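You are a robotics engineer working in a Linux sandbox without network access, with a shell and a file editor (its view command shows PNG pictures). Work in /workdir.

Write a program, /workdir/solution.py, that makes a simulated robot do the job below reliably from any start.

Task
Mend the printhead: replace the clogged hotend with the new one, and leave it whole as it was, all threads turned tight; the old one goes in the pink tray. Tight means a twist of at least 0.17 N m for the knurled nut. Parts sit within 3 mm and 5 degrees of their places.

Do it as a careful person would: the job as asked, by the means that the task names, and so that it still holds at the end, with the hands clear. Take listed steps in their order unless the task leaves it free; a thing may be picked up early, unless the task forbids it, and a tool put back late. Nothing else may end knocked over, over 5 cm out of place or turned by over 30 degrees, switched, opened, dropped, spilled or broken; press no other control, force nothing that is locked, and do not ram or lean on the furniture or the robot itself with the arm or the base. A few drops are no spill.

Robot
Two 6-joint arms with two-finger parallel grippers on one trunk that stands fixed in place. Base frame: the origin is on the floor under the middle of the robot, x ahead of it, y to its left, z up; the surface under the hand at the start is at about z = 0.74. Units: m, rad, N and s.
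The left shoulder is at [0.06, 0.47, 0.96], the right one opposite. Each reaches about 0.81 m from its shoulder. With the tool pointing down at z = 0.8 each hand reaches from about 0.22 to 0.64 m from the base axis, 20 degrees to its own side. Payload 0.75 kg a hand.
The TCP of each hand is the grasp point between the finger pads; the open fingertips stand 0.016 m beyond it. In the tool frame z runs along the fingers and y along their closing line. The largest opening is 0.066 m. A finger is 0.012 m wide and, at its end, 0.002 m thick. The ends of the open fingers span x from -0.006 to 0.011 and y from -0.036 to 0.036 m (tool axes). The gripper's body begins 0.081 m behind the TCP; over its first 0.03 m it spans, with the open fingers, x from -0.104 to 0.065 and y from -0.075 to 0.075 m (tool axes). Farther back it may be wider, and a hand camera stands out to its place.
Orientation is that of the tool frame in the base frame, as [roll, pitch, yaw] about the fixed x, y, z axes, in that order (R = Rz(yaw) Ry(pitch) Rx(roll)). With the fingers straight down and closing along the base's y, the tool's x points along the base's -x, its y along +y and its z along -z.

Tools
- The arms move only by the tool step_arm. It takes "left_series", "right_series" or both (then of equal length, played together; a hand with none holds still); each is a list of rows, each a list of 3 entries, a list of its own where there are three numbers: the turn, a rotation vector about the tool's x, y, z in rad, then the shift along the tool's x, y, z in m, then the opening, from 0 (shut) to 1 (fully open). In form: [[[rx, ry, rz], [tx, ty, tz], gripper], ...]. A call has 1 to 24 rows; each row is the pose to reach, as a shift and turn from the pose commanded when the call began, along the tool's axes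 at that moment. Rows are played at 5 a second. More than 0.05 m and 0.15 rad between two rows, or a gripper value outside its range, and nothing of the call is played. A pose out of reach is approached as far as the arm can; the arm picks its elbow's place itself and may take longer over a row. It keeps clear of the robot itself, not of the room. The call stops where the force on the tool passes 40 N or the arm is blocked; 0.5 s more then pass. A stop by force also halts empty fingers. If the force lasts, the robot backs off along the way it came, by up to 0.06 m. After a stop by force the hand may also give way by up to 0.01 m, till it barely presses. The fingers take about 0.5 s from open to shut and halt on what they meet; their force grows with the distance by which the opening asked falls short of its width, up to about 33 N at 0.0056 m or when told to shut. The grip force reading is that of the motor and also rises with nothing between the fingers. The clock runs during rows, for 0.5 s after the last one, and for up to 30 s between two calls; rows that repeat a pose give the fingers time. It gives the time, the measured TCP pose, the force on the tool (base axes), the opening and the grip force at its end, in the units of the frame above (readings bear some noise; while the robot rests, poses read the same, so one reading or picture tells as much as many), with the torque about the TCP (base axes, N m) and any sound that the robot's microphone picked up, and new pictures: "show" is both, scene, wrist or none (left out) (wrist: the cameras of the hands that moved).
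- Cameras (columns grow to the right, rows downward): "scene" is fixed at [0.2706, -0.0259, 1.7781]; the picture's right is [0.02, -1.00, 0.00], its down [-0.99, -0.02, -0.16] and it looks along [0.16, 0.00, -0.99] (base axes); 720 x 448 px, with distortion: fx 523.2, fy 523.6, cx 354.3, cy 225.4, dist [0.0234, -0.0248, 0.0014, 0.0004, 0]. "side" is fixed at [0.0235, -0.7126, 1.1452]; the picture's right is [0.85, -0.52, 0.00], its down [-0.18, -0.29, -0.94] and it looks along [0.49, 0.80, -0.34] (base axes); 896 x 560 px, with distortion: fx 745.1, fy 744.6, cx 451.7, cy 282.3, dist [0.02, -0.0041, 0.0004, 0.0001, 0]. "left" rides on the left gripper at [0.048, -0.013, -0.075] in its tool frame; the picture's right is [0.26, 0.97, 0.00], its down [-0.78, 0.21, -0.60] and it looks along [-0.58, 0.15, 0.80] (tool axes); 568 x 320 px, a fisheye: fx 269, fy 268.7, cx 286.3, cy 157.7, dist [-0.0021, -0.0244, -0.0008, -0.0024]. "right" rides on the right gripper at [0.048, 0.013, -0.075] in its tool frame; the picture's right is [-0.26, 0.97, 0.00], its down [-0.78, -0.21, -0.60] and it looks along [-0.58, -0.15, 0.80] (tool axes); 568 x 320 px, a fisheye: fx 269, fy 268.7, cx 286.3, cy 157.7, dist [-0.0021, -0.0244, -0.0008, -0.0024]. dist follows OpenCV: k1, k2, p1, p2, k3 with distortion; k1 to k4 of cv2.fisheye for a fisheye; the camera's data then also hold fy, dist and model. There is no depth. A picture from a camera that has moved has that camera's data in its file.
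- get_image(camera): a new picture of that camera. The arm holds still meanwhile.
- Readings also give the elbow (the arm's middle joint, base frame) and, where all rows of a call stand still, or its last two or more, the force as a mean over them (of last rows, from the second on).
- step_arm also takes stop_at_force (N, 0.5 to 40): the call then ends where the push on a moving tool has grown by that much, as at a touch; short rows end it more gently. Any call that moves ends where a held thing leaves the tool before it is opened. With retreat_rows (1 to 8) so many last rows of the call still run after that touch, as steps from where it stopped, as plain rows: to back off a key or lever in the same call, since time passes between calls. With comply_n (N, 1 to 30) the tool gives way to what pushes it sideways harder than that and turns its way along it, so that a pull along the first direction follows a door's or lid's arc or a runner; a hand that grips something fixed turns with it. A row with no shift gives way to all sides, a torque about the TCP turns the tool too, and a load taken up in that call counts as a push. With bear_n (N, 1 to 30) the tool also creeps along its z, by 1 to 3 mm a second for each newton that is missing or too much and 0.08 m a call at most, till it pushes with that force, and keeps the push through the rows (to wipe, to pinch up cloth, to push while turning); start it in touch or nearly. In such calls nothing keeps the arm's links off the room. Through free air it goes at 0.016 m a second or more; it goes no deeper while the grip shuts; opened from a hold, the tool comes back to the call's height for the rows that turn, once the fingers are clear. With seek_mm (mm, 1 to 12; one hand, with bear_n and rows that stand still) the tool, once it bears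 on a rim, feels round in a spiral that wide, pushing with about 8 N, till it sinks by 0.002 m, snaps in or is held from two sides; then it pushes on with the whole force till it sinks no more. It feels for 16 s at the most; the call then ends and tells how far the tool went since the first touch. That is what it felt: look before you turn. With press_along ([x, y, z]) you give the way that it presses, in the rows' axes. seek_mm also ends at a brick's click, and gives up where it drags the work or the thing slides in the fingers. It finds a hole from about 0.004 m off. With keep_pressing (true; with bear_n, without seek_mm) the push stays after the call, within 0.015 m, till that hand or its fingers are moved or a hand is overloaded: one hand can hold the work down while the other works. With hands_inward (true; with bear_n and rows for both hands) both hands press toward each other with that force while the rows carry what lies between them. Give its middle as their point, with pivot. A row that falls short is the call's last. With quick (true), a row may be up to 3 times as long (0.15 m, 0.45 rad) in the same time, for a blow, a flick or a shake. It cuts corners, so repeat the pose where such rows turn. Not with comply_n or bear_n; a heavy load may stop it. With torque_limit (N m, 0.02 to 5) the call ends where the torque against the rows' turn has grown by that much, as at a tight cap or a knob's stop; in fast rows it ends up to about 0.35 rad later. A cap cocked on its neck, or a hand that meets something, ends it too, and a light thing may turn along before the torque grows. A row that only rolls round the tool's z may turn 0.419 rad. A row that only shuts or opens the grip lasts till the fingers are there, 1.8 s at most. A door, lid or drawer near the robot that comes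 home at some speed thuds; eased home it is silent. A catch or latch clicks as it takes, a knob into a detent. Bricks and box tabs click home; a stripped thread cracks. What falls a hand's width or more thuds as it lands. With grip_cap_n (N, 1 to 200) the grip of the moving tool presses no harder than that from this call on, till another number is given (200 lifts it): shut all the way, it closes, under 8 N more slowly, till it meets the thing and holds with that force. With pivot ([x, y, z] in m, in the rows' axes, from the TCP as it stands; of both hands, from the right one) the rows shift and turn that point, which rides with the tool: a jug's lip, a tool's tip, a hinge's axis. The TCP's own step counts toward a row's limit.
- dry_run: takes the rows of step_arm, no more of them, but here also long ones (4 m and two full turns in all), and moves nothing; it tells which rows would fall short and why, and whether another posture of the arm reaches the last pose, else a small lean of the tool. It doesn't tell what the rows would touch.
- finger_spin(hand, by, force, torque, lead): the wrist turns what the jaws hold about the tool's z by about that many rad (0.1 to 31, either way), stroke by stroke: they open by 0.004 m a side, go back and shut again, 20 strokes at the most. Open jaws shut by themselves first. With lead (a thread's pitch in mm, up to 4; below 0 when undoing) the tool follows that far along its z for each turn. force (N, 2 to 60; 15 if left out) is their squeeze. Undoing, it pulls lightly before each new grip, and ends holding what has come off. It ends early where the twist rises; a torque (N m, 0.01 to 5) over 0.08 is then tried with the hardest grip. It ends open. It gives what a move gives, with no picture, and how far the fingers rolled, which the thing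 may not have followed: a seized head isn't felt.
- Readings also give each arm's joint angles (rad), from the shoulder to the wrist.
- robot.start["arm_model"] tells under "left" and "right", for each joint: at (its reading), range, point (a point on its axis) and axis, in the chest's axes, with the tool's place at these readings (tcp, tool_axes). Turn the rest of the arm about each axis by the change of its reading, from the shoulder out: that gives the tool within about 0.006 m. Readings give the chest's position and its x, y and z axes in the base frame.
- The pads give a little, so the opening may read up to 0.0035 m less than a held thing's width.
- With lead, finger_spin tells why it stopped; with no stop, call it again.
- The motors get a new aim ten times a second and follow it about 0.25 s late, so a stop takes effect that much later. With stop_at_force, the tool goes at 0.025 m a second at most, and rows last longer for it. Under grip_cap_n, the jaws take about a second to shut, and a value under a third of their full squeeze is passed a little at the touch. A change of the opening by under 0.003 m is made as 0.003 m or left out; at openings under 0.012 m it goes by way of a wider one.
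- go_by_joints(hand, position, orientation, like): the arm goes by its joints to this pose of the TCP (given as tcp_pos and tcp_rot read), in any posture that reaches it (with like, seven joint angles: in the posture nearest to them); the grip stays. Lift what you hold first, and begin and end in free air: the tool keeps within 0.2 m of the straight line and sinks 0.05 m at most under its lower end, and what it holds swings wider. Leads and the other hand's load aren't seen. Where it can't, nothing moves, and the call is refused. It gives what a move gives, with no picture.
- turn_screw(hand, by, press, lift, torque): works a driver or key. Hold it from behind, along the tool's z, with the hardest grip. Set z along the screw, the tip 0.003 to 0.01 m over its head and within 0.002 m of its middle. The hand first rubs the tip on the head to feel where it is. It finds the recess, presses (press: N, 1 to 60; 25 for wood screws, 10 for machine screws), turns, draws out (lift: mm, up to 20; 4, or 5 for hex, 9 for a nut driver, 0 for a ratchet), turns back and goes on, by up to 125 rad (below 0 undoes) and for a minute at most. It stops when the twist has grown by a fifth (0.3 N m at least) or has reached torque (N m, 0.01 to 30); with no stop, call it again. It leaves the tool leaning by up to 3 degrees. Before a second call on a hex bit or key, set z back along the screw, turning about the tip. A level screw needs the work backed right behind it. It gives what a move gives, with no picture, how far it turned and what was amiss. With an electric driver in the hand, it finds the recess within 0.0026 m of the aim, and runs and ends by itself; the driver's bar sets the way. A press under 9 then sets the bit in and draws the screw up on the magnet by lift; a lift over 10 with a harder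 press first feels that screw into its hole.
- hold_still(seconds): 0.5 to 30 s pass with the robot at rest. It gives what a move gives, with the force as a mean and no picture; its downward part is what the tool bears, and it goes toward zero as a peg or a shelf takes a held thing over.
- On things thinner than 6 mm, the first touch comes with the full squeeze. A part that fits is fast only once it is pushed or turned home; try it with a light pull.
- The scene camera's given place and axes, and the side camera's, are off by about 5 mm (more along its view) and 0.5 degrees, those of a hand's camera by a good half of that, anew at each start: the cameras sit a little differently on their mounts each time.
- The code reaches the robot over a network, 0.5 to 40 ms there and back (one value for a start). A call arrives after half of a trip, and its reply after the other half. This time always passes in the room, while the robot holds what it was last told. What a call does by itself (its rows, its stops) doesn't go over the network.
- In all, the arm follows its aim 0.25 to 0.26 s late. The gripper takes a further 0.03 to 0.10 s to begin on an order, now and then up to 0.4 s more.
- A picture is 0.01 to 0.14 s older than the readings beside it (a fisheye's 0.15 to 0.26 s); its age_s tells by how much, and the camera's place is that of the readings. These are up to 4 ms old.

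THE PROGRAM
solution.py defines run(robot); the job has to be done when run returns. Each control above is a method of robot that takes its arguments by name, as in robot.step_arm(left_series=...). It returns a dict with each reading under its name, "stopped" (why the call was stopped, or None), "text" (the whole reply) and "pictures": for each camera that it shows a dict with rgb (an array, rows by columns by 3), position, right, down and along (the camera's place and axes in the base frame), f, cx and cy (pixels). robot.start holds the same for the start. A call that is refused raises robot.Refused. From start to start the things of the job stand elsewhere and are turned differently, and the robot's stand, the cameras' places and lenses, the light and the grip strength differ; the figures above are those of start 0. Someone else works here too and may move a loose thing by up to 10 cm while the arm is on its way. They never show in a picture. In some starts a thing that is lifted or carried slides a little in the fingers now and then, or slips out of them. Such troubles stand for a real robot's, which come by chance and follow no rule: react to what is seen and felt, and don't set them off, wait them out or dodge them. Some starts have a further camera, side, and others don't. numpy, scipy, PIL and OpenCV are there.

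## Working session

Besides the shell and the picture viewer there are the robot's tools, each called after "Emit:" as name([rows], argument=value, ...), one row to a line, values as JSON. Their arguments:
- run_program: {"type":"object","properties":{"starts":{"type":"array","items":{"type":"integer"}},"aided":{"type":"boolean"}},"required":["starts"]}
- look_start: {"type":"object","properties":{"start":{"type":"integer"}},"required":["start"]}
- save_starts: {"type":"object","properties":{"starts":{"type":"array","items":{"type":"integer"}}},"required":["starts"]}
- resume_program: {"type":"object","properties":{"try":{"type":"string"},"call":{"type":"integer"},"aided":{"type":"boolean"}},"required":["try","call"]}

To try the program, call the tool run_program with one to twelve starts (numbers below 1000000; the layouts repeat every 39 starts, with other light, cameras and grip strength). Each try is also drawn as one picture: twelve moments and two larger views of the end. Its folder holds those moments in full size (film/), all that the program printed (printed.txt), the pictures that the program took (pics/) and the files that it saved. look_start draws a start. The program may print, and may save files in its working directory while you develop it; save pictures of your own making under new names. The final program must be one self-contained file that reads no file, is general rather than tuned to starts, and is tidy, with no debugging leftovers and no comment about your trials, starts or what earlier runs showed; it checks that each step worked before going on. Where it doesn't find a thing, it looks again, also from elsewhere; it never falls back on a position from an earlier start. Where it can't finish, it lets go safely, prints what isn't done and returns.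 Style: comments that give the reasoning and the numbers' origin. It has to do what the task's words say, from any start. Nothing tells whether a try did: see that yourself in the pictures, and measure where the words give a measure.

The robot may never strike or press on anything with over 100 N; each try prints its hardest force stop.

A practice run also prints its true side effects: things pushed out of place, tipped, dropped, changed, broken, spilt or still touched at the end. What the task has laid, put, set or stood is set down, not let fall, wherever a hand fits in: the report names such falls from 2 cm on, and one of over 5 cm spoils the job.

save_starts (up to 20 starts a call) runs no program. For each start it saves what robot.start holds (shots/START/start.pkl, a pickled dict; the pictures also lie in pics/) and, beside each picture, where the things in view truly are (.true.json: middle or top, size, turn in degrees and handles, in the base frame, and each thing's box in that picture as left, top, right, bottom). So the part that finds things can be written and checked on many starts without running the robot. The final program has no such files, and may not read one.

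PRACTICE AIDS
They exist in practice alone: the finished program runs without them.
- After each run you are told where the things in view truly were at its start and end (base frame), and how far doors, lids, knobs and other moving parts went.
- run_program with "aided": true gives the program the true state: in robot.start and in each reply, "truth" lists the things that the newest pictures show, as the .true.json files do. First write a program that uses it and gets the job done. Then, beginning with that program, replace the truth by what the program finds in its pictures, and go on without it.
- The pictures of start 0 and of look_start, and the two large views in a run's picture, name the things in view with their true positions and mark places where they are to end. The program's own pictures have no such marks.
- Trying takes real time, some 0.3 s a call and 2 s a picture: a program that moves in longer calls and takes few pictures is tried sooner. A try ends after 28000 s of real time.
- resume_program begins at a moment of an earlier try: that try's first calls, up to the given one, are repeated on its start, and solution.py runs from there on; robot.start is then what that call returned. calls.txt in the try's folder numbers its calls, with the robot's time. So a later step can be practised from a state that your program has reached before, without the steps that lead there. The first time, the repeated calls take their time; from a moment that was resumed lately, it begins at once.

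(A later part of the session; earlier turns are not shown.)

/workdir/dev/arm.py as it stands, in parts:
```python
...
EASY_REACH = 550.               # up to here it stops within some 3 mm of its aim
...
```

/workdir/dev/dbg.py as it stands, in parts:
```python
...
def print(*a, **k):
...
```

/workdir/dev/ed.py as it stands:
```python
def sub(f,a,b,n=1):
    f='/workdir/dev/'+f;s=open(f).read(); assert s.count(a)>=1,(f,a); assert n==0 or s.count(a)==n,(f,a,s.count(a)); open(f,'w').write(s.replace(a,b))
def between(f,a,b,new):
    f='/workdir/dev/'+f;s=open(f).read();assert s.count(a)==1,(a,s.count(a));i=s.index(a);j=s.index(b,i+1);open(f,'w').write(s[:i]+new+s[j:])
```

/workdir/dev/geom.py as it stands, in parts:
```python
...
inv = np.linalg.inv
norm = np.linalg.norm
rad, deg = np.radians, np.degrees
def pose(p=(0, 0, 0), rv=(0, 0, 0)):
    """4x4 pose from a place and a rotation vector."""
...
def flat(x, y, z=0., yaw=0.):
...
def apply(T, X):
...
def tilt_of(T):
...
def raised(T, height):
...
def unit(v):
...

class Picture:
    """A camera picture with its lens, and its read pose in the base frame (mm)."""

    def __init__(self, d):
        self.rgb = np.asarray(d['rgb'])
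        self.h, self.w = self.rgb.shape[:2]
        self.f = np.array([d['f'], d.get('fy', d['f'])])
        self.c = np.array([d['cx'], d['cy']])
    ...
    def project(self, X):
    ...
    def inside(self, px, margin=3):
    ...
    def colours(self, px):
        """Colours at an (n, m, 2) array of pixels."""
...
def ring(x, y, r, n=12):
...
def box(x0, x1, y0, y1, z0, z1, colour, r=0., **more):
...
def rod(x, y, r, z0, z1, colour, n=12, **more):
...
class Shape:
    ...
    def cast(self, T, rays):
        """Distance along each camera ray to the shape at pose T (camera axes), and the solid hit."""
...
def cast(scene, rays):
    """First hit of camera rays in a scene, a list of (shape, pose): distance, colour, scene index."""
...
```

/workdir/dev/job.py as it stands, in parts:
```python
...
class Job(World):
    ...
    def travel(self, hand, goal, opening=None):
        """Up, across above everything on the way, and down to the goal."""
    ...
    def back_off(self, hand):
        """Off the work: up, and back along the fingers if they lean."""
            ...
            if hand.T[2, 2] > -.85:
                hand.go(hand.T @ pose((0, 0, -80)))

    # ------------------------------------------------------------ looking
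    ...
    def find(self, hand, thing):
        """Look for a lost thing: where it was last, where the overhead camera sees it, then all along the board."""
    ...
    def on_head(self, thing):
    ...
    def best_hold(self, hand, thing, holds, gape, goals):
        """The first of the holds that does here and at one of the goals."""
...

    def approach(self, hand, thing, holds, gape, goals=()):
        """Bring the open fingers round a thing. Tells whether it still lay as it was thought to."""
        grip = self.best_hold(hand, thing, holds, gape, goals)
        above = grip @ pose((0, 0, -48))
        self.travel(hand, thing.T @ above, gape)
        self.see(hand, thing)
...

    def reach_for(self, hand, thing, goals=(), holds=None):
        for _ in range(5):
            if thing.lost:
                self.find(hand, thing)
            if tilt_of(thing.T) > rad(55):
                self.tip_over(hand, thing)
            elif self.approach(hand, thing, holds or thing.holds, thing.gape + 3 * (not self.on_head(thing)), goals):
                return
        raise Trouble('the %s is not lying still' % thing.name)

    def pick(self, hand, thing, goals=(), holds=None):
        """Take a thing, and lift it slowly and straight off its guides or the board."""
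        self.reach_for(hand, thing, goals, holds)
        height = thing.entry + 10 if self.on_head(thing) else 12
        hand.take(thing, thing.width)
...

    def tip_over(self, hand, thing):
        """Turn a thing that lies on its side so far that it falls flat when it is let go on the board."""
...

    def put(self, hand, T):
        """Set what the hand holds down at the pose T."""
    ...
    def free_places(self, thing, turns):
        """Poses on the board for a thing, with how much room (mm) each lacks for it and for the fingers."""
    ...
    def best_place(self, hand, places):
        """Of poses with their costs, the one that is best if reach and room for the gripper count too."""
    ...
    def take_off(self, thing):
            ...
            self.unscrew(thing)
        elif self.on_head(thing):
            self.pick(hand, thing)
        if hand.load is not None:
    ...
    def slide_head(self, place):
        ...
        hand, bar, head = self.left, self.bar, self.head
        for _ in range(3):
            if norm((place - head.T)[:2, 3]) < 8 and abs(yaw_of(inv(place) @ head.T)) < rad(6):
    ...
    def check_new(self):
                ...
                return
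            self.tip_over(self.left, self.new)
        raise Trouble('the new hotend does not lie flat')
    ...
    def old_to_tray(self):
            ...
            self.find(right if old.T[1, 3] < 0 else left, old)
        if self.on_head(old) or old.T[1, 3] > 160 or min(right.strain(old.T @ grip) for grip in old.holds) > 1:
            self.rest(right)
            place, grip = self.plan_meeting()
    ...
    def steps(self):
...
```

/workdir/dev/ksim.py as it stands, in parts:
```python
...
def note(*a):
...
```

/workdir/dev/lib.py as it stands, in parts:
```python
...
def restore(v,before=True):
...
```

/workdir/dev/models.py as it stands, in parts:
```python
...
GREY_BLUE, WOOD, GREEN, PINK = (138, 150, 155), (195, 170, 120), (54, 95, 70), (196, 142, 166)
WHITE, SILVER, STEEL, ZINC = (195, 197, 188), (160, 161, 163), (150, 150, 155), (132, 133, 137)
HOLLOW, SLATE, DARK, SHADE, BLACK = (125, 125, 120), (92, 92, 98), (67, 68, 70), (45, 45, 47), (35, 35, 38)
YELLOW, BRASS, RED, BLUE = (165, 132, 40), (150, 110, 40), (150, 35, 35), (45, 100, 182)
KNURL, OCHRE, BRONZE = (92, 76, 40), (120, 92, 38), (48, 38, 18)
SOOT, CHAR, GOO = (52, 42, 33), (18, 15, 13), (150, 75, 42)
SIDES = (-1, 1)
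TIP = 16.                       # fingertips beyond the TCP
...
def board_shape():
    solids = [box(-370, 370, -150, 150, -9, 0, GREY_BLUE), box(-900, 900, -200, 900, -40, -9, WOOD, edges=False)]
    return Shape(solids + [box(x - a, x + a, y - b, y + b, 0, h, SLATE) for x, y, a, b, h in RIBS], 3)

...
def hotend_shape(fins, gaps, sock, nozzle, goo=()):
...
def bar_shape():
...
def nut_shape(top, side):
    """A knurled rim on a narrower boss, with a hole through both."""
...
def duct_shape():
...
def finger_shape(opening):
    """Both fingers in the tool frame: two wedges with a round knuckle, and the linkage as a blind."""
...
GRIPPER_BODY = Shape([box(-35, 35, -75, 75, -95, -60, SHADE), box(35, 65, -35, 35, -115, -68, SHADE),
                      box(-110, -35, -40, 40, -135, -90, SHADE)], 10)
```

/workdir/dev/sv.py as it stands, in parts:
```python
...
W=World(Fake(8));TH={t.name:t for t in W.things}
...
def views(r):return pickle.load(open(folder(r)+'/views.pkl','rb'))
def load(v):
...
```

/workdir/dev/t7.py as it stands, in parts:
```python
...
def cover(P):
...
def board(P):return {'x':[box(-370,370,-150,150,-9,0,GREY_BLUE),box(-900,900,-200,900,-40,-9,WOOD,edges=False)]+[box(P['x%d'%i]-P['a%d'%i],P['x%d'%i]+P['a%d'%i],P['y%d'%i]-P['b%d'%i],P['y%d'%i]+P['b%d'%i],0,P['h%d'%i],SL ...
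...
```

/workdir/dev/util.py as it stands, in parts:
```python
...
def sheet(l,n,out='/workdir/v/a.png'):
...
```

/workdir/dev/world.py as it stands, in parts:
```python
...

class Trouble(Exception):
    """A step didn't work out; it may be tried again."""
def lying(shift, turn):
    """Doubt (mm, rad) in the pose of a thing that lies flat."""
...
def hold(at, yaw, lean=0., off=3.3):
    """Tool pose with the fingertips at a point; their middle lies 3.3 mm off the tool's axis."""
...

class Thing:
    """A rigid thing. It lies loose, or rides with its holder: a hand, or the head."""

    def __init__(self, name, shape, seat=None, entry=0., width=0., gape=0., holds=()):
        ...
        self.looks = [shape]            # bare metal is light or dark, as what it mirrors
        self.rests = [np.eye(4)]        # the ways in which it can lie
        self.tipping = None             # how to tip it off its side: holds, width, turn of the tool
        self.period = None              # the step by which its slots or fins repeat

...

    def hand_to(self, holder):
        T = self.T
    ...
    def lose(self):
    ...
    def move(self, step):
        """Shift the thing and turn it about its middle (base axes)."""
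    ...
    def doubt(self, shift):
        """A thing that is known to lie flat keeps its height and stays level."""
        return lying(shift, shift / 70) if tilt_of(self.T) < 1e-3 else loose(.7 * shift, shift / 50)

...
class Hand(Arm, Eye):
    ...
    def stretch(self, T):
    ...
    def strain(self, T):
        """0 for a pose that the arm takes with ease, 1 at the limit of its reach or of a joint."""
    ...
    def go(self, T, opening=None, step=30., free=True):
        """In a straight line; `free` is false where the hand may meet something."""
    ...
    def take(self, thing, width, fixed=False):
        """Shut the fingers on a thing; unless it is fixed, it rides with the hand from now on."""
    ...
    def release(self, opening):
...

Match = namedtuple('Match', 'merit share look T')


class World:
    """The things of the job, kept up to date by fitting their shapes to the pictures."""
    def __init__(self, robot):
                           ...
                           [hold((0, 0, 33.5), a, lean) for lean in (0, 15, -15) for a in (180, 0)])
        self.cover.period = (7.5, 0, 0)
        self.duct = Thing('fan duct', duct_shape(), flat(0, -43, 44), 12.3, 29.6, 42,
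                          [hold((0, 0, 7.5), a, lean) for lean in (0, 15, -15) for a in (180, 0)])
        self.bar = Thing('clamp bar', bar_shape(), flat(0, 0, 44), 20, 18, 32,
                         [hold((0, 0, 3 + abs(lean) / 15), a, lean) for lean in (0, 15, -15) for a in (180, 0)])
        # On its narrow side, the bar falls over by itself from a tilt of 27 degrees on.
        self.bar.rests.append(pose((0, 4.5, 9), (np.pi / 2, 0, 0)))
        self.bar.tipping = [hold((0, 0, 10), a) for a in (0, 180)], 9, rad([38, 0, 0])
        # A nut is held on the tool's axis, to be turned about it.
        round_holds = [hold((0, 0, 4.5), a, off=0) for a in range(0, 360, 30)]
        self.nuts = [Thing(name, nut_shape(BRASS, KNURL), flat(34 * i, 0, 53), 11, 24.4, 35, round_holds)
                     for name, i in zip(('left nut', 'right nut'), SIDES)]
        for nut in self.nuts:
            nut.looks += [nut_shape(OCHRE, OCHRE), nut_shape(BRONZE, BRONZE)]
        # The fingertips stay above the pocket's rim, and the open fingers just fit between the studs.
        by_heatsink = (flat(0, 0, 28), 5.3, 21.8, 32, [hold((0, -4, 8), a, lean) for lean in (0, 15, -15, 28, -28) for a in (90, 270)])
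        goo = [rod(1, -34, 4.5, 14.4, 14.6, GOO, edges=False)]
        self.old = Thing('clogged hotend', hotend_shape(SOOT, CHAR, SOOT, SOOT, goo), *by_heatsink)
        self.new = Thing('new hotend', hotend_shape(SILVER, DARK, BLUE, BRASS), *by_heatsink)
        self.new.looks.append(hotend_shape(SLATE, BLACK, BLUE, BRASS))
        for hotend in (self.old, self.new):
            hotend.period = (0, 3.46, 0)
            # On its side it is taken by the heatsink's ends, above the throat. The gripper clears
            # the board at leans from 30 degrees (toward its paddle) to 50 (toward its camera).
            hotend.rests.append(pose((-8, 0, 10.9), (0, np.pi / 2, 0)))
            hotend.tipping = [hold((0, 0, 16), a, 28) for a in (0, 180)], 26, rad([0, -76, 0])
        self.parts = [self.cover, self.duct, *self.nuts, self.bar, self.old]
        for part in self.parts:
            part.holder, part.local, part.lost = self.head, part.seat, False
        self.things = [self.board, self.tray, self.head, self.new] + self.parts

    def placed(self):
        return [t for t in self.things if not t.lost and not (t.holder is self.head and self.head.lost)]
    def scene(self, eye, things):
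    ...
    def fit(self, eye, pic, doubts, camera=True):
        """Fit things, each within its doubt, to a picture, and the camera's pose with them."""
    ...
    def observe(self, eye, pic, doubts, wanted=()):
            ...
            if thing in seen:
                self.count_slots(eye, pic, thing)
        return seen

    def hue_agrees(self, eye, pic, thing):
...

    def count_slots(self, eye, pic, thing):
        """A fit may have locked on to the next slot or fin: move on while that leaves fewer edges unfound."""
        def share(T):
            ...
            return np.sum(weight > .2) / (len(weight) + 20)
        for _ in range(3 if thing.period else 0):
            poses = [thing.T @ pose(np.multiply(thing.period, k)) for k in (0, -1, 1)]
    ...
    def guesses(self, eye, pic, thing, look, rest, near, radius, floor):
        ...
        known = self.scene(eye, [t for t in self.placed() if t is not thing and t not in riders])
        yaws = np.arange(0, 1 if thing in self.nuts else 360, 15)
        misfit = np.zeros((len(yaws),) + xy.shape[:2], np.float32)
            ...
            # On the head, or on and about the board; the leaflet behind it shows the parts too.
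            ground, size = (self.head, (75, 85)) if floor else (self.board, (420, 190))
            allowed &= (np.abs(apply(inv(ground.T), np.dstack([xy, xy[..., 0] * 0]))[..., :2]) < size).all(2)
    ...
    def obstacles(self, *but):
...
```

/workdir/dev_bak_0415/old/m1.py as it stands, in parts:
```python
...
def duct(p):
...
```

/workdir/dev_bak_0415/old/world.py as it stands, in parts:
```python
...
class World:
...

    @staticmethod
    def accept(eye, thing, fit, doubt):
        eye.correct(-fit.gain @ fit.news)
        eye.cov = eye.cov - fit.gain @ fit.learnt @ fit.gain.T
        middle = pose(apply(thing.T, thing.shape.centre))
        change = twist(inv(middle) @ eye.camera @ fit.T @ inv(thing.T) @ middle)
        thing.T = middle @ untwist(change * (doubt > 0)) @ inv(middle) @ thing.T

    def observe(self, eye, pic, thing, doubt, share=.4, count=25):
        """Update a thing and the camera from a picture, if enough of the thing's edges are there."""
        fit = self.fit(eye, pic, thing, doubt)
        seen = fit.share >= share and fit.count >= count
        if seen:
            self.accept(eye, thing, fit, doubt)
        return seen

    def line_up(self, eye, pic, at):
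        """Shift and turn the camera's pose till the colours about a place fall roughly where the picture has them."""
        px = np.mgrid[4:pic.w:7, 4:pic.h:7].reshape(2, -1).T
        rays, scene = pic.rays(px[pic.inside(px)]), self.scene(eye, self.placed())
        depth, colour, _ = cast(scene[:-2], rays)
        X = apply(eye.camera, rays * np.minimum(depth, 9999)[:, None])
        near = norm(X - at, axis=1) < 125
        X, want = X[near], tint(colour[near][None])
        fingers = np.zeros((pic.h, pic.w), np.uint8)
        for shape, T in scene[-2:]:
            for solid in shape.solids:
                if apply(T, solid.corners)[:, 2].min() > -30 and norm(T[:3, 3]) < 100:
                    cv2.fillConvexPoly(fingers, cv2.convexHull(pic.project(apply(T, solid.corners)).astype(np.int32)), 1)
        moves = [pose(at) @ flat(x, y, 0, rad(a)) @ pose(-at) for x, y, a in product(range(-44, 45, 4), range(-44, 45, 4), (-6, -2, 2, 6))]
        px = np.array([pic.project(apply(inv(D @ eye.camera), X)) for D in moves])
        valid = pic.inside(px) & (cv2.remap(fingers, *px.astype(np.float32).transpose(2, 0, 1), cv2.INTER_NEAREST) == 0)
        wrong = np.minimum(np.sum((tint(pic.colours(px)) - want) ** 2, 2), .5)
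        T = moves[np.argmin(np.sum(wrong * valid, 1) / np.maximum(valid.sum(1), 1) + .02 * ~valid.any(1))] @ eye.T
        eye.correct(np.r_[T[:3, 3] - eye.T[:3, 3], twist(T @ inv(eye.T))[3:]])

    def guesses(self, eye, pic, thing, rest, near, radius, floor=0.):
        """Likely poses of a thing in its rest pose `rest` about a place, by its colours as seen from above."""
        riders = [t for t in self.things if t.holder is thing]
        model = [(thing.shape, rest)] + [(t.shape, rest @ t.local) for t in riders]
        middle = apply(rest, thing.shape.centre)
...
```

View /workdir/v/a.png

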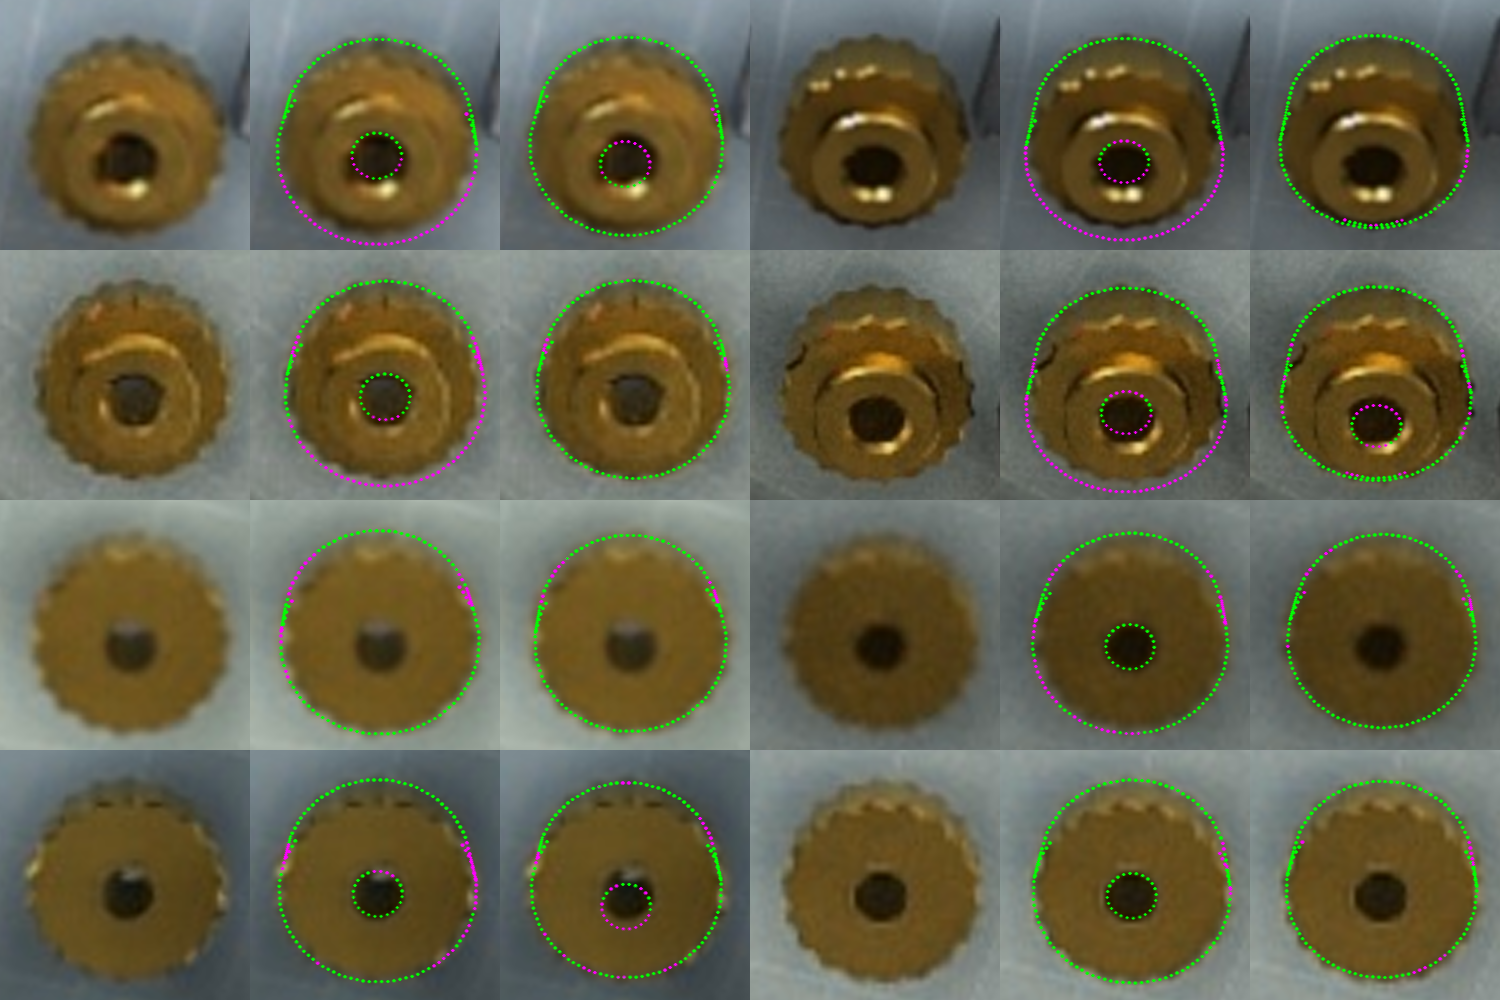

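```bash
cd /workdir; cat > dev/t10.py <<'E'
import sys;args=sys.argv[1:]
exec(open('/workdir/dev/lib.py').read())
cases=[];out=[]
for f in sorted(glob.glob('/workdir/runs/0[23]*_*/views.pkl'))[int(args[1])::2]:
    r=(int(f[14:17]),int(f[23:-10]));cnt=0
    if r[0]<27:continue
    for v in views(r):
        if v['eye']!='left' or not v['truth'] or 'holders' not in v:continue
        for n in('left nut','right nut'):
            if n not in v['things'] or v['holders'][n] or v['things'][n][2,3]>752 or tilt_of(v['things'][n])>.01:continue
            tr=[t for t in v['truth'] if t['name']=='knurled nut' and norm(np.array(t['centre'][:2])*1e3-v['things'][n][:2,3])<22]
            if len(tr)!=1:continue
            X=apply(inv(v['camera'])@v['things'][n],(0,0,10));Y=apply(inv(v['hands'][0][1])@v['things'][n],(0,0,10))
            if norm(X)<230 and np.arctan2(norm(X[:2]),X[2])<.7 and abs(Y[1])<(12 if norm(X)<170 else 60):
                eye,pic=restore(v,False);th=TH[n];T0=th.T;o=[]
                for look in th.looks:
                    th.shape=look;th.T=T0;ff=W.fit(eye,pic,{th:lying(2.5,0)},False);th.move(ff.steps[0]);o.append((ff.count[0]*ff.share[0]**2,ff.share[0],len(o),th.T))
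                m,s,_,th.T=max(o)
                if s<.45:continue
                P=np.array([np.c_[ring(0,0,rr,24),np.full(24,15.)] for rr in np.arange(5,9.6,.5)]);X_=apply(inv(eye.camera)@th.T,P)
                vis=(cast(W.scene(eye,W.placed()),unit(X_.reshape(-1,3)))[0].reshape(P.shape[:2])>norm(X_,axis=2)-2).all(0)
                g=np.log(pic.colours(pic.project(X_)).mean(2)+10)
                if vis.mean()<.7:continue
                g=g[:,vis];a=np.ptp(g,axis=0);b=np.ptp(np.diff(g,axis=0),axis=0)
                out.append((r,v['n'],tr[0]['tilt'],norm(X),s,vis.mean(),np.median(a),a.mean(),np.median(b),b.mean()))
pickle.dump(out,open('/tmp/o%s.pkl'%args[1],'wb'))
E
time dev/par t10.py x; cat > /tmp/s.py <<'E'
import pickle,numpy as np
o=pickle.load(open('/tmp/o0.pkl','rb'))+pickle.load(open('/tmp/o1.pkl','rb'))
f=lambda x:print(x[0],x[1],'tilt %d d %.0f s %.2f vis %.2f | %.3f %.3f %.3f %.3f'%x[2:])
for x in o:
    if x[2]>90:f(x)
up=[x for x in o if x[2]<90];print(len(up))
for x in sorted(up,key=lambda x:-x[6])[:12]:f(x)
print(np.percentile([x[6:] for x in up],[50,90,99,100],axis=0).round(3))
E
python3 /tmp/s.py
```

```text
(38, 458) 162 tilt 180 d 178 s 0.89 vis 1.00 | 0.188 0.243 0.107 0.140
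(38, 458) 261 tilt 180 d 203 s 0.86 vis 1.00 | 0.683 0.688 0.195 0.180
(38, 458) 301 tilt 180 d 202 s 0.54 vis 1.00 | 0.261 0.300 0.158 0.198
(38, 458) 303 tilt 180 d 184 s 0.66 vis 1.00 | 0.496 0.487 0.278 0.337
(38, 458) 307 tilt 180 d 171 s 0.78 vis 1.00 | 0.533 0.532 0.294 0.346
(38, 458) 311 tilt 180 d 182 s 0.75 vis 1.00 | 0.523 0.527 0.312 0.361
(38, 458) 427 tilt 180 d 201 s 0.81 vis 1.00 | 0.388 0.539 0.174 0.176
(38, 458) 431 tilt 180 d 216 s 0.85 vis 1.00 | 0.519 0.604 0.260 0.266
(38, 458) 436 tilt 180 d 141 s 0.56 vis 1.00 | 0.272 0.294 0.172 0.200
(38, 458) 438 tilt 180 d 97 s 0.56 vis 1.00 | 0.456 0.471 0.407 0.411
(37, 447) 146 tilt 180 d 196 s 0.88 vis 1.00 | 0.287 0.368 0.179 0.180
(37, 447) 362 tilt 180 d 146 s 0.70 vis 1.00 | 0.229 0.317 0.125 0.158
(37, 447) 364 tilt 180 d 103 s 0.58 vis 1.00 | 0.534 0.661 0.352 0.424
535
(35, 400) 213 tilt 0 d 112 s 0.71 vis 1.00 | 0.220 0.235 0.060 0.076
(35, 1) 157 tilt 0 d 114 s 0.73 vis 1.00 | 0.211 0.250 0.036 0.053
(35, 311) 215 tilt 0 d 125 s 0.75 vis 1.00 | 0.197 0.251 0.077 0.073
(35, 394) 143 tilt 0 d 116 s 0.83 vis 1.00 | 0.189 0.350 0.079 0.077
(29, 1) 150 tilt 0 d 117 s 0.61 vis 1.00 | 0.187 0.197 0.035 0.052
(30, 1) 150 tilt 0 d 115 s 0.65 vis 1.00 | 0.180 0.190 0.037 0.063
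(37, 450) 273 tilt 0 d 124 s 0.75 vis 1.00 | 0.179 0.221 0.056 0.068
(37, 459) 163 tilt 0 d 122 s 0.76 vis 1.00 | 0.174 0.180 0.054 0.058
(35, 31) 172 tilt 0 d 120 s 0.74 vis 1.00 | 0.173 0.196 0.066 0.065
(38, 465) 297 tilt 0 d 121 s 0.74 vis 1.00 | 0.170 0.194 0.053 0.059
(32, 76) 134 tilt 0 d 124 s 0.72 vis 1.00 | 0.161 0.189 0.054 0.051
(37, 456) 149 tilt 0 d 126 s 0.77 vis 1.00 | 0.160 0.199 0.050 0.053
[[0.047 0.057 0.025 0.029]
 [0.105 0.146 0.048 0.054]
 [0.18  0.285 0.074 0.077]
 [0.22  0.363 0.082 0.083]]
real	0m30.590s
user	0m58.144s
sys	0m0.228s
```

```bash
cd /workdir; cat > /tmp/z.py <<'E'
exec(open('/workdir/dev/lib.py').read())
ims=[]
for r in [(38,463),(38,465),(37,447),(37,451),(35,1),(35,31)]:
    v=[v for v in views(r) if v['eye']=='scene'][1];eye,pic=restore(v,False)
    g=np.mgrid[220:-220:-1,-420:420].transpose(1,2,0)[...,::-1];X=apply(inv(eye.camera)@W.board.T,np.dstack([g,g[...,0]*0]))
    im=np.clip(pic.colours(pic.project(X)),0,255).astype(np.uint8)[...,::-1].copy();ims.append(cv2.resize(im,(672,352)))
sheet(ims,2)
E
python3 /tmp/z.py
```

```text
(no output)
```

View /workdir/v/a.png

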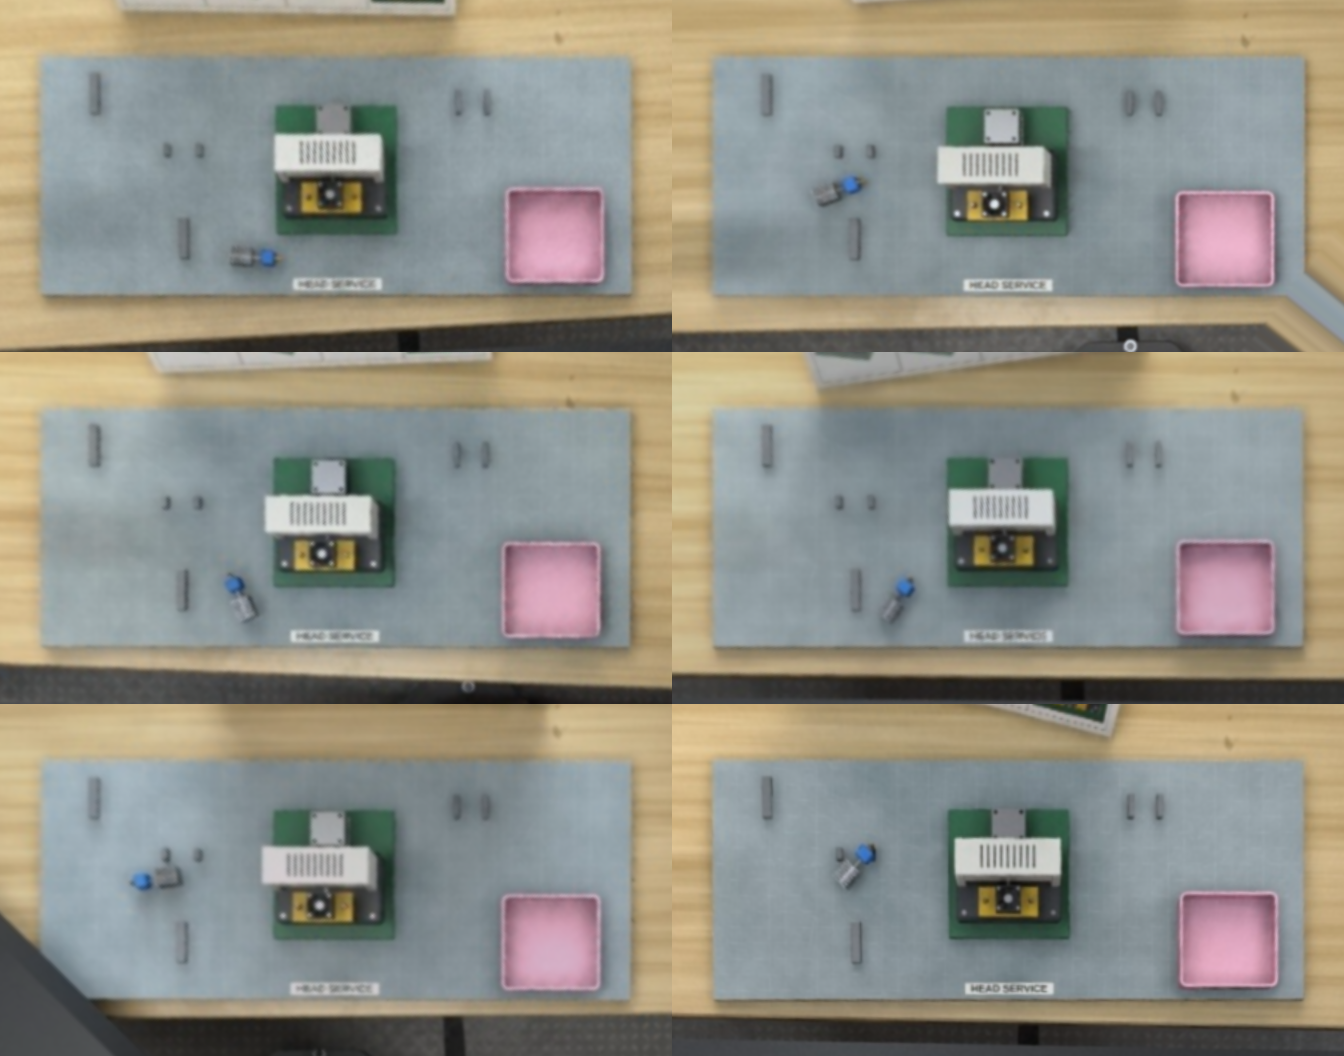

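```bash
cd /workdir; sed -n 50,56p dev/geom.py; cat > /tmp/e.py <<'E'
exec(open('/workdir/dev/ed.py').read())
sub('models.py',"""    solids = [box(-370, 370, -150, 150, -9, 0, GREY_BLUE), box(-900, 900, -200, 900, -40, -9, WOOD, edges=False)]
""","""    \"\"\"The board with its ribs and its white label, and the table under it.\"\"\"
    solids = [box(-370, 370, -150, 150, -9, 0, GREY_BLUE), box(-55, 55, -143, -128, 0, .05, WHITE, edges=False),
              box(-900, 900, -200, 900, -40, -9, WOOD, edges=False)]
""")
sub('world.py','''class Thing:
''','''def pinches(at, across, width, deep):
    """Holds from all round a closing line through a point, with the fingertips so deep past it, or 3 mm less."""
    F = pose(at) @ shortest_turn((0, 1, 0), across)
    return [Pinch(F @ pose(rv=(0, rad(a), 0)) @ flat(0, 0, deep - less - TIP, rad(b)) @ flat(-3.3, 0), width, less)
            for a, b, less in product(range(0, 360, 10), (0, 180), (0, 3))]


class Thing:
''')
sub('world.py','''class Trouble(Exception):''','''Pinch = namedtuple('Pinch', 'T width less')
Match = namedtuple('Match', 'merit share look T')


class Trouble(Exception):''')
sub('world.py',"""Match = namedtuple('Match', 'merit share look T')


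class World""","class World")
sub('geom.py','''class Picture:''','''def shortest_turn(a, b):
    """The pose that turns the unit vector a into b."""
    return pose(rv=unit(np.cross(a, b)) * np.arccos(np.clip(np.dot(a, b), -1, 1)))


class Picture:''')
sub('world.py',"""        self.rests = [np.eye(4)]        # the ways in which it can lie
        self.tipping = None             # how to tip it off its side: holds, width, turn of the tool
""","""        self.rests = [np.eye(4)]        # the ways in which it can lie
        self.pinches = []               # other holds, to lay it flat after a fall
""")
sub('world.py','''    def hand_to(self, holder):''','''    def may_rest(self, *turns):
        """Add ways to lie, given as rotation vectors in degrees."""
        for turn in turns:
            T = pose(rv=rad(turn))
            self.rests.append(raised(T, -apply(T, self.shape.corners)[:, 2].min()))

    def hand_to(self, holder):''')
between('world.py',"        self.cover.period = (7.5, 0, 0)","        self.parts = [",'''        self.cover.period = (7.5, 0, 0)
        self.cover.may_rest((90, 0, 0), (180, 0, 0))
        self.cover.pinches = [p for i, j in product(SIDES, SIDES) for p in pinches((56.5 * i, 13 * j, 13), (1, 0, 0), 9.5, 1)]
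        self.duct = Thing('fan duct', duct_shape(), flat(0, -43, 44), 12.3, 29.6, 42,
                          [hold((0, 0, 7.5), a, lean) for lean in (0, 15, -15) for a in (180, 0)])
        self.duct.may_rest((102, 0, 0), (180, 0, 0))
        self.duct.pinches = pinches((0, 0, 8), (0, 0, 1), 16, 0) + [p for i in SIDES for p in pinches((22 * i, 0, 2.4), (0, 1, 0), 34.4, 5)]
        self.bar = Thing('clamp bar', bar_shape(), flat(0, 0, 44), 20, 18, 32,
                         [hold((0, 0, 3 + abs(lean) / 15), a, lean) for lean in (0, 15, -15) for a in (180, 0)])
        self.bar.may_rest((90, 0, 0))
        self.bar.pinches = pinches((0, 0, 4.5), (0, 0, 1), 9, 1) + pinches((0, 0, 4.5), (0, 1, 0), 18, 1)
        # A nut is held on the tool's axis, to be turned about it.
        round_holds = [hold((0, 0, 4.5), a, off=0) for a in range(0, 360, 30)]
        self.nuts = [Thing(name, nut_shape(BRASS, KNURL), flat(34 * i, 0, 53), 11, 24.4, 35, round_holds)
                     for name, i in zip(('left nut', 'right nut'), SIDES)]
        for nut in self.nuts:
            nut.looks += [nut_shape(OCHRE, OCHRE), nut_shape(BRONZE, BRONZE)]
            # It can also rest on the edges of boss and rim; upside down, `see_way_up` tells it apart.
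            nut.may_rest((90, 0, 0), (51, 0, 0))
            nut.pinches = [p for across in ring(0, 0, 1, 24)[:12] for p in pinches((0, 0, 9.5), np.r_[across, 0], 24.4, 3)]
        # The fingertips stay above the pocket's rim, and the open fingers just fit between the studs.
        by_heatsink = (flat(0, 0, 28), 5.3, 21.8, 32, [hold((0, -4, 8), a, lean) for lean in (0, 15, -15, 28, -28) for a in (90, 270)])
        goo = [rod(1, -34, 4.5, 14.4, 14.6, GOO, edges=False)]
        self.old = Thing('clogged hotend', hotend_shape(SOOT, CHAR, SOOT, SOOT, goo), *by_heatsink)
        self.new = Thing('new hotend', hotend_shape(SILVER, DARK, BLUE, BRASS), *by_heatsink)
        self.new.looks.append(hotend_shape(SLATE, BLACK, BLUE, BRASS))
        for hotend in (self.old, self.new):
            hotend.period = (0, 3.46, 0)
            hotend.may_rest((0, 90, 0))
            # Across the heatsink's ends, the fingertips have to stay short of the throat.
            hotend.pinches = pinches((0, 0, 8), (0, 1, 0), 26, -5) + pinches((0, -4, 8), (1, 0, 0), 21.8, 2)
''')
sub('world.py','''                self.count_slots(eye, pic, thing)
        return seen
''','''                self.look_closer(eye, pic, thing)
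        return seen
''')
sub('world.py','''        self.count_slots(eye, pic, thing)
        # What''','''        self.look_closer(eye, pic, thing)
        # What''')
sub('world.py','''    def count_slots(self''','''    def look_closer(self, eye, pic, thing):
        """Tell a fitted pose from those with nearly the same edges."""
        if thing.period:
            self.count_slots(eye, pic, thing)
        elif thing in self.nuts and thing.holder is None and eye is not self.overhead:
            self.see_way_up(eye, pic, thing)

    def see_way_up(self, eye, pic, nut):
        """A nut's top is smooth, but upside down the boss's edge glints in that place.

        Along a radius, the slope of the log brightness varies by 0.08 at most on the top, and else by 0.14 or more.
        """
        over = pose((0, 0, 15), (np.pi, 0, 0))
        T = nut.T @ over if tilt_of(nut.T) > np.pi / 2 else nut.T
        X = apply(inv(eye.camera) @ T, [np.c_[ring(0, 0, r, 24), np.full(24, 15)] for r in np.arange(5, 9.6, .5)])
        depth = cast(self.scene(eye, [t for t in self.placed() if t is not nut]), unit(X.reshape(-1, 3)))[0]
        shown = ((depth.reshape(X.shape[:2]) > norm(X, axis=2) - 2) & pic.inside(pic.project(X))).all(0)
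        if tilt_of(T) < rad(30) and shown.mean() > .7:
            slope = np.diff(np.log(pic.colours(pic.project(X[:, shown])).mean(2) + 10), axis=0)
            before, nut.T = nut.T, T @ over if np.ptp(slope, axis=0).mean() > .11 else T
            note('rough', np.ptp(slope, axis=0).mean())
            if before[2, 2] * nut.T[2, 2] < 0:
                nut.move(self.fit(eye, pic, {nut: nut.doubt(3)}, False).steps[0])

    def count_slots(self''')
sub('world.py',"for _ in range(3 if thing.period else 0):","for _ in range(3):")
sub('world.py',"""        return lying(shift, shift / 70) if tilt_of(self.T) < 1e-3 else""","""        return lying(shift, shift / 70) if abs(self.T[2, 2]) > 1 - 1e-6 else""")
sub('world.py',"yaws = np.arange(0, 1 if thing in self.nuts else 360, 15)","yaws = np.arange(0, 1 if thing in self.nuts and rest is thing.rests[0] else 360, 15)")
sub('world.py',"ground, size = (self.head, (75, 85)) if floor else (self.board, (420, 190))","ground, size = (self.head, (75, 85)) if floor else (self.board, (370, 140) if thing is self.cover else (420, 190))")

sub('job.py',"""                hand.go(hand.T @ pose((0, 0, -80)))
""","""                with suppress(Trouble):     # the robot's own body may be in the way
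                    hand.go(hand.T @ pose((0, 0, -80)))
""")
sub('job.py','''    def approach(self, hand, thing, holds, gape, goals=()):
        """Bring the open fingers round a thing. Tells whether it still lay as it was thought to."""
        grip = self.best_hold(hand, thing, holds, gape, goals)
''','''    def approach(self, hand, thing, grip, gape):
        """Bring the open fingers round a thing. Tells whether it still lay as it was thought to."""
''')
between('job.py',"    def reach_for(","    def pick(",'''    def reach_for(self, hand, thing, goals=(), holds=None):
        """Bring the open fingers to one of a thing's holds; if it lies badly for that, lay it anew first."""
        for _ in range(7):
            if thing.lost:
                self.find(hand, thing)
            gape = thing.gape + 3 * (not self.on_head(thing))
            grip = self.best_hold(hand, thing, holds or thing.holds, gape, goals)
            if thing.holder is None and (tilt_of(thing.T) > rad(40) or self.awkward(hand, thing.T @ grip, gape, self.obstacles(thing)) > 2):
                self.lay_flat(hand, thing)
            elif self.approach(hand, thing, grip, gape):
                return
        raise Trouble('the %s is not lying still' % thing.name)

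''')
between('job.py',"    def tip_over(","    def put(",'''    @staticmethod
    def righted(thing, grip, opening):
        """The thing's turn nearest to upright at which a gripper, leaning up to 70 degrees, clears the board."""
        up = thing.T[2, :3]
        axis = grip[:3, 1] if up[2] < -.9 else unit(np.cross(up, (0, 0, 1)))
        ups = Rot.from_rotvec(np.outer(rad(np.arange(-120, 121, 2)), axis)).apply(up)
        gripper = apply(grip, np.vstack([finger_shape(opening).corners, GRIPPER_BODY.corners]))
        room = (gripper @ ups.T).min(0) - (thing.shape.corners @ ups.T).min(0)
        return shortest_turn(ups[np.argmax(ups[:, 2] - 3 * ((room < 2) | (ups @ grip[:3, 2] > -.34)))], (0, 0, 1))

    def best_pinch(self, hand, thing):
        """The hold that can be taken here and lets the thing be turned up the most."""
        pinches = [p for p in thing.pinches if (thing.T @ p.T)[2, 2] < -.6]
        costs = [tilt_of(self.righted(thing, p.T, p.width + 12)) / rad(30) + p.less / 10 for p in pinches]
        best, least = None, np.inf
        for i in np.argsort(costs):
            if costs[i] < least:
                T, width, _ = pinches[i]
                awkward = self.awkward(hand, thing.T @ T, width + 9, self.obstacles())
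                if awkward < 2 and costs[i] + 2 * awkward < least:
                    best, least = pinches[i], costs[i] + 2 * awkward
        if best is None:
            thing.lose()
            raise Trouble('the %s lies where the fingers cannot take it' % thing.name)
        note('pinch', thing.name, least, tilt_of(thing.T) * 57.3, tilt_of(self.righted(thing, best.T, best.width + 12)) * 57.3)
        return best

    def lay_flat(self, hand, thing):
        """Take a thing however it lies, turn it up as far as the hand can, and let it sink onto the board.

        That is about 80 degrees, so what lies upside down comes to lie on its side first.
        """
        grip, width, _ = self.best_pinch(hand, thing)
        if not self.approach(hand, thing, grip, width + 9):
            return
        hand.take(thing, width)
        hand.go(raised(hand.T, 15), step=5, free=False)
        self.look(hand)
        lie = self.righted(thing, inv(thing.local), width + 12)
        lie[:3, 3] = np.r_[(thing.shape.centre - apply(lie, thing.shape.centre))[:2], -apply(lie, thing.shape.corners)[:, 2].min()]
        places = [(T @ lie, lack + .02 * norm((T - thing.T)[:2, 3]) + max(0, hand.stretch(T @ thing.holds[0]) - EASY_REACH + 30))
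                  for T, lack in self.free_places(thing, rad(np.arange(0, 360, 45)))]
        T = self.best_place(hand, places)
        self.travel(hand, raised(T, 15) @ inv(thing.local))
        self.look(hand)
        hand.go(raised(T, 1) @ inv(thing.local), step=5, free=False)
        hand.release(width + 12)
        thing.lose()
        self.back_off(hand)

''')
sub('job.py',"""        elif self.on_head(thing):
            self.pick(hand, thing)""","""        elif self.on_head(thing) or tilt_of(thing.T) > rad(10):
            self.pick(hand, thing)""")
sub('job.py',"self.tip_over(self.left, self.new)","self.lay_flat(self.left, self.new)")
sub('job.py',"""        if self.on_head(old) or old.T[1, 3] > 160 or min(right.strain(old.T @ grip) for grip in old.holds) > 1:
""","""        far = old.T[1, 3] > 160 or (old.T[1, 3] > 0 and min(right.strain(old.T @ grip) for grip in old.holds) > 1)
        if far or self.on_head(old):
""")
E
python3 /tmp/e.py; grep -n "tipping\|tip_over" dev/*.py | cut -c1-160; cat dev/ksim.py
```

```text
    return pose((0, 0, height)) @ T


def unit(v):
    return v / np.maximum(norm(v, axis=-1, keepdims=True), 1e-12)


# kinematic check of all planned moves, with perfect perception: ksim.py "layouts" parity [verbose]
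import sys;args=sys.argv[1:];sys.argv[0]='x'
exec(open('/workdir/dev/t3.py').read())
V=len(args)>2;OUT=[];k6=np.array([1,1,1,57.3,57.3,57.3]);np.set_printoptions(precision=0)
def note(*a):
    if a[0] in ('place','meeting','stance','!!') and (V or a[0]=='!!' or (a[-1] if a[0]=='stance' else a[-2])>(1 if a[0]=='stance' else 22)):
        OUT.append(' '.join('%.1f'%x if isinstance(x,float) else str(x*k6) if isinstance(x,np.ndarray) else str(x) for x in a))
WORST={}
def worst(key,v,bad):
    if v<bad and v<WORST.get((STEP,key),1e9):WORST[STEP,key]=v
def play_rows(s,rows,**k):
    global CALLS;CALLS+=1;c=s.command
    for x in rows:
        T=c@untwist(x);q=s.solve(T,s.q);worst(s.side+' miss',-norm(twist(inv(T)@s.forward(q)[0])*loose(1,200)),-1)
        worst(s.side+' jump',-deg(np.abs(q-s.q)[:5].max()),-16);s.q=q;s.read=T
        room=np.minimum(q-s.limits[:,0],s.limits[:,1]-q);worst(s.side+' limit%d'%room.argmin(),deg(room.min()),6)
        worst(s.side+' stretch',600-s.stretch(T),0)
        if norm(x[:5])>1e-6:
            o=JOB.right if s is JOB.left else JOB.left;op=round(s.opening if s.load or not s.grip else s.grip*WIDEST)
            for t in JOB.placed():
                if t.holder is s or norm((t.T-T)[:2,3])>t.shape.radius+170 or T[2,3]>960:continue
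                if t is not s.load and t is not TARGET[0]:worst('%s hits %s'%(s.side,t.name),JOB.clearance(T,op,[(t.shape,t.T)]),0)
                if s.load and s.load.holder is s and t is not JOB.board and norm(JOB.off_seat(s.load)[:2])>3:worst('load hits '+t.name,t.shape.distance(apply(inv(t.T)@s.load.T,s.load.shape.points[::5])).min(),2)
            if norm((o.T-T)[:3,3])<350:worst('hands',JOB.clearance(T,op,[(finger_shape(round(o.opening)),o.T),(GRIPPER_BODY,o.T)]),6)
    s.command=T.copy();s.effect=s.effect_at(s.q);s.reply=dict(stopped=None,text='');s.torque=-.4*bool(JOB.tight);s.force=np.array([0,0,40.])
    if not s.load:s.opening=max(s.grip*WIDEST,0)
    return 'torque_limit' not in k
Arm.play_rows=play_rows;TARGET=[None]
def push(s,force,at):s.sounds+=['heard: snap'];return True
Arm.push=push
def take(s,thing,width,fixed=False):
    s.grip=0;s.opening=s.width=width;s.load=thing
    if not fixed:thing.hand_to(s)
Hand.take=take
_ap=Job.approach
def ap(s,hand,thing,*a):TARGET[0]=thing;return _ap(s,hand,thing,*a)
Job.approach=ap
Job.look=lambda s,hand,doubts=():s.placed()
def search(s,eye,pic,thing,near,radius,share=0):
    thing.lost=False
    if tilt_of(thing.T)>.5 and tilt_of(thing.T)<1.3:thing.T=flat(*thing.T[:2,3],BOARD_TOP,yaw_of(thing.T))
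    return True
Job.search=search;Job.pic=None
_t=Job.tighten
def tg(s,f):s.tight=1;r=_t(s,f);s.tight=0;return r
Job.tighten=tg;Job.tight=0;Hand.find_mount=lambda s,p:None
for n in list(eval(args[0]))[int(args[1])::2]:
    ROB=Fake(n);JOB=W=Job(ROB);H=truehead(n);WORST.clear();OUT.clear();CALLS=0;t0=time.time()
    for h in (W.left,W.right):h.sag=h.sag*0;h.play=h.play*0;h.follow=(lambda f:lambda path,opening=None,free=True,**k:f(path,opening,False,**k))(h.follow)
    for t,T in ((W.board,H),(W.head,H),(W.tray,H@flat(270,-80))):t.T=T;t.lost=False
    t=[t for t in truth(n) if t['name']=='new hotend'][0];W.new.lost=False
    W.new.T=flat(*np.array(t['centre'])*1e3,rad(t['yaw']))@pose(rv=(0,np.pi/2,0) if n==0 else (rad(t['tilt']),0,0) if n!=20 else (0,rad(27),0))@pose(-W.new.shape.centre)
    W.first_place=W.work_place=H;STEP=0;W.rest(W.left);W.rest(W.right)
    for STEP,(what,step) in list(enumerate(W.steps()))[1:]:
        try:step()
        except Trouble as e:OUT.append('TROUBLE %d %s'%(STEP,e));break
    print(n,'calls',CALLS,'%.0fs'%(time.time()-t0),'|',' ; '.join(OUT),'|',' ; '.join('%d %s %.0f'%(*k,v) for k,v in WORST.items()),flush=True)
```

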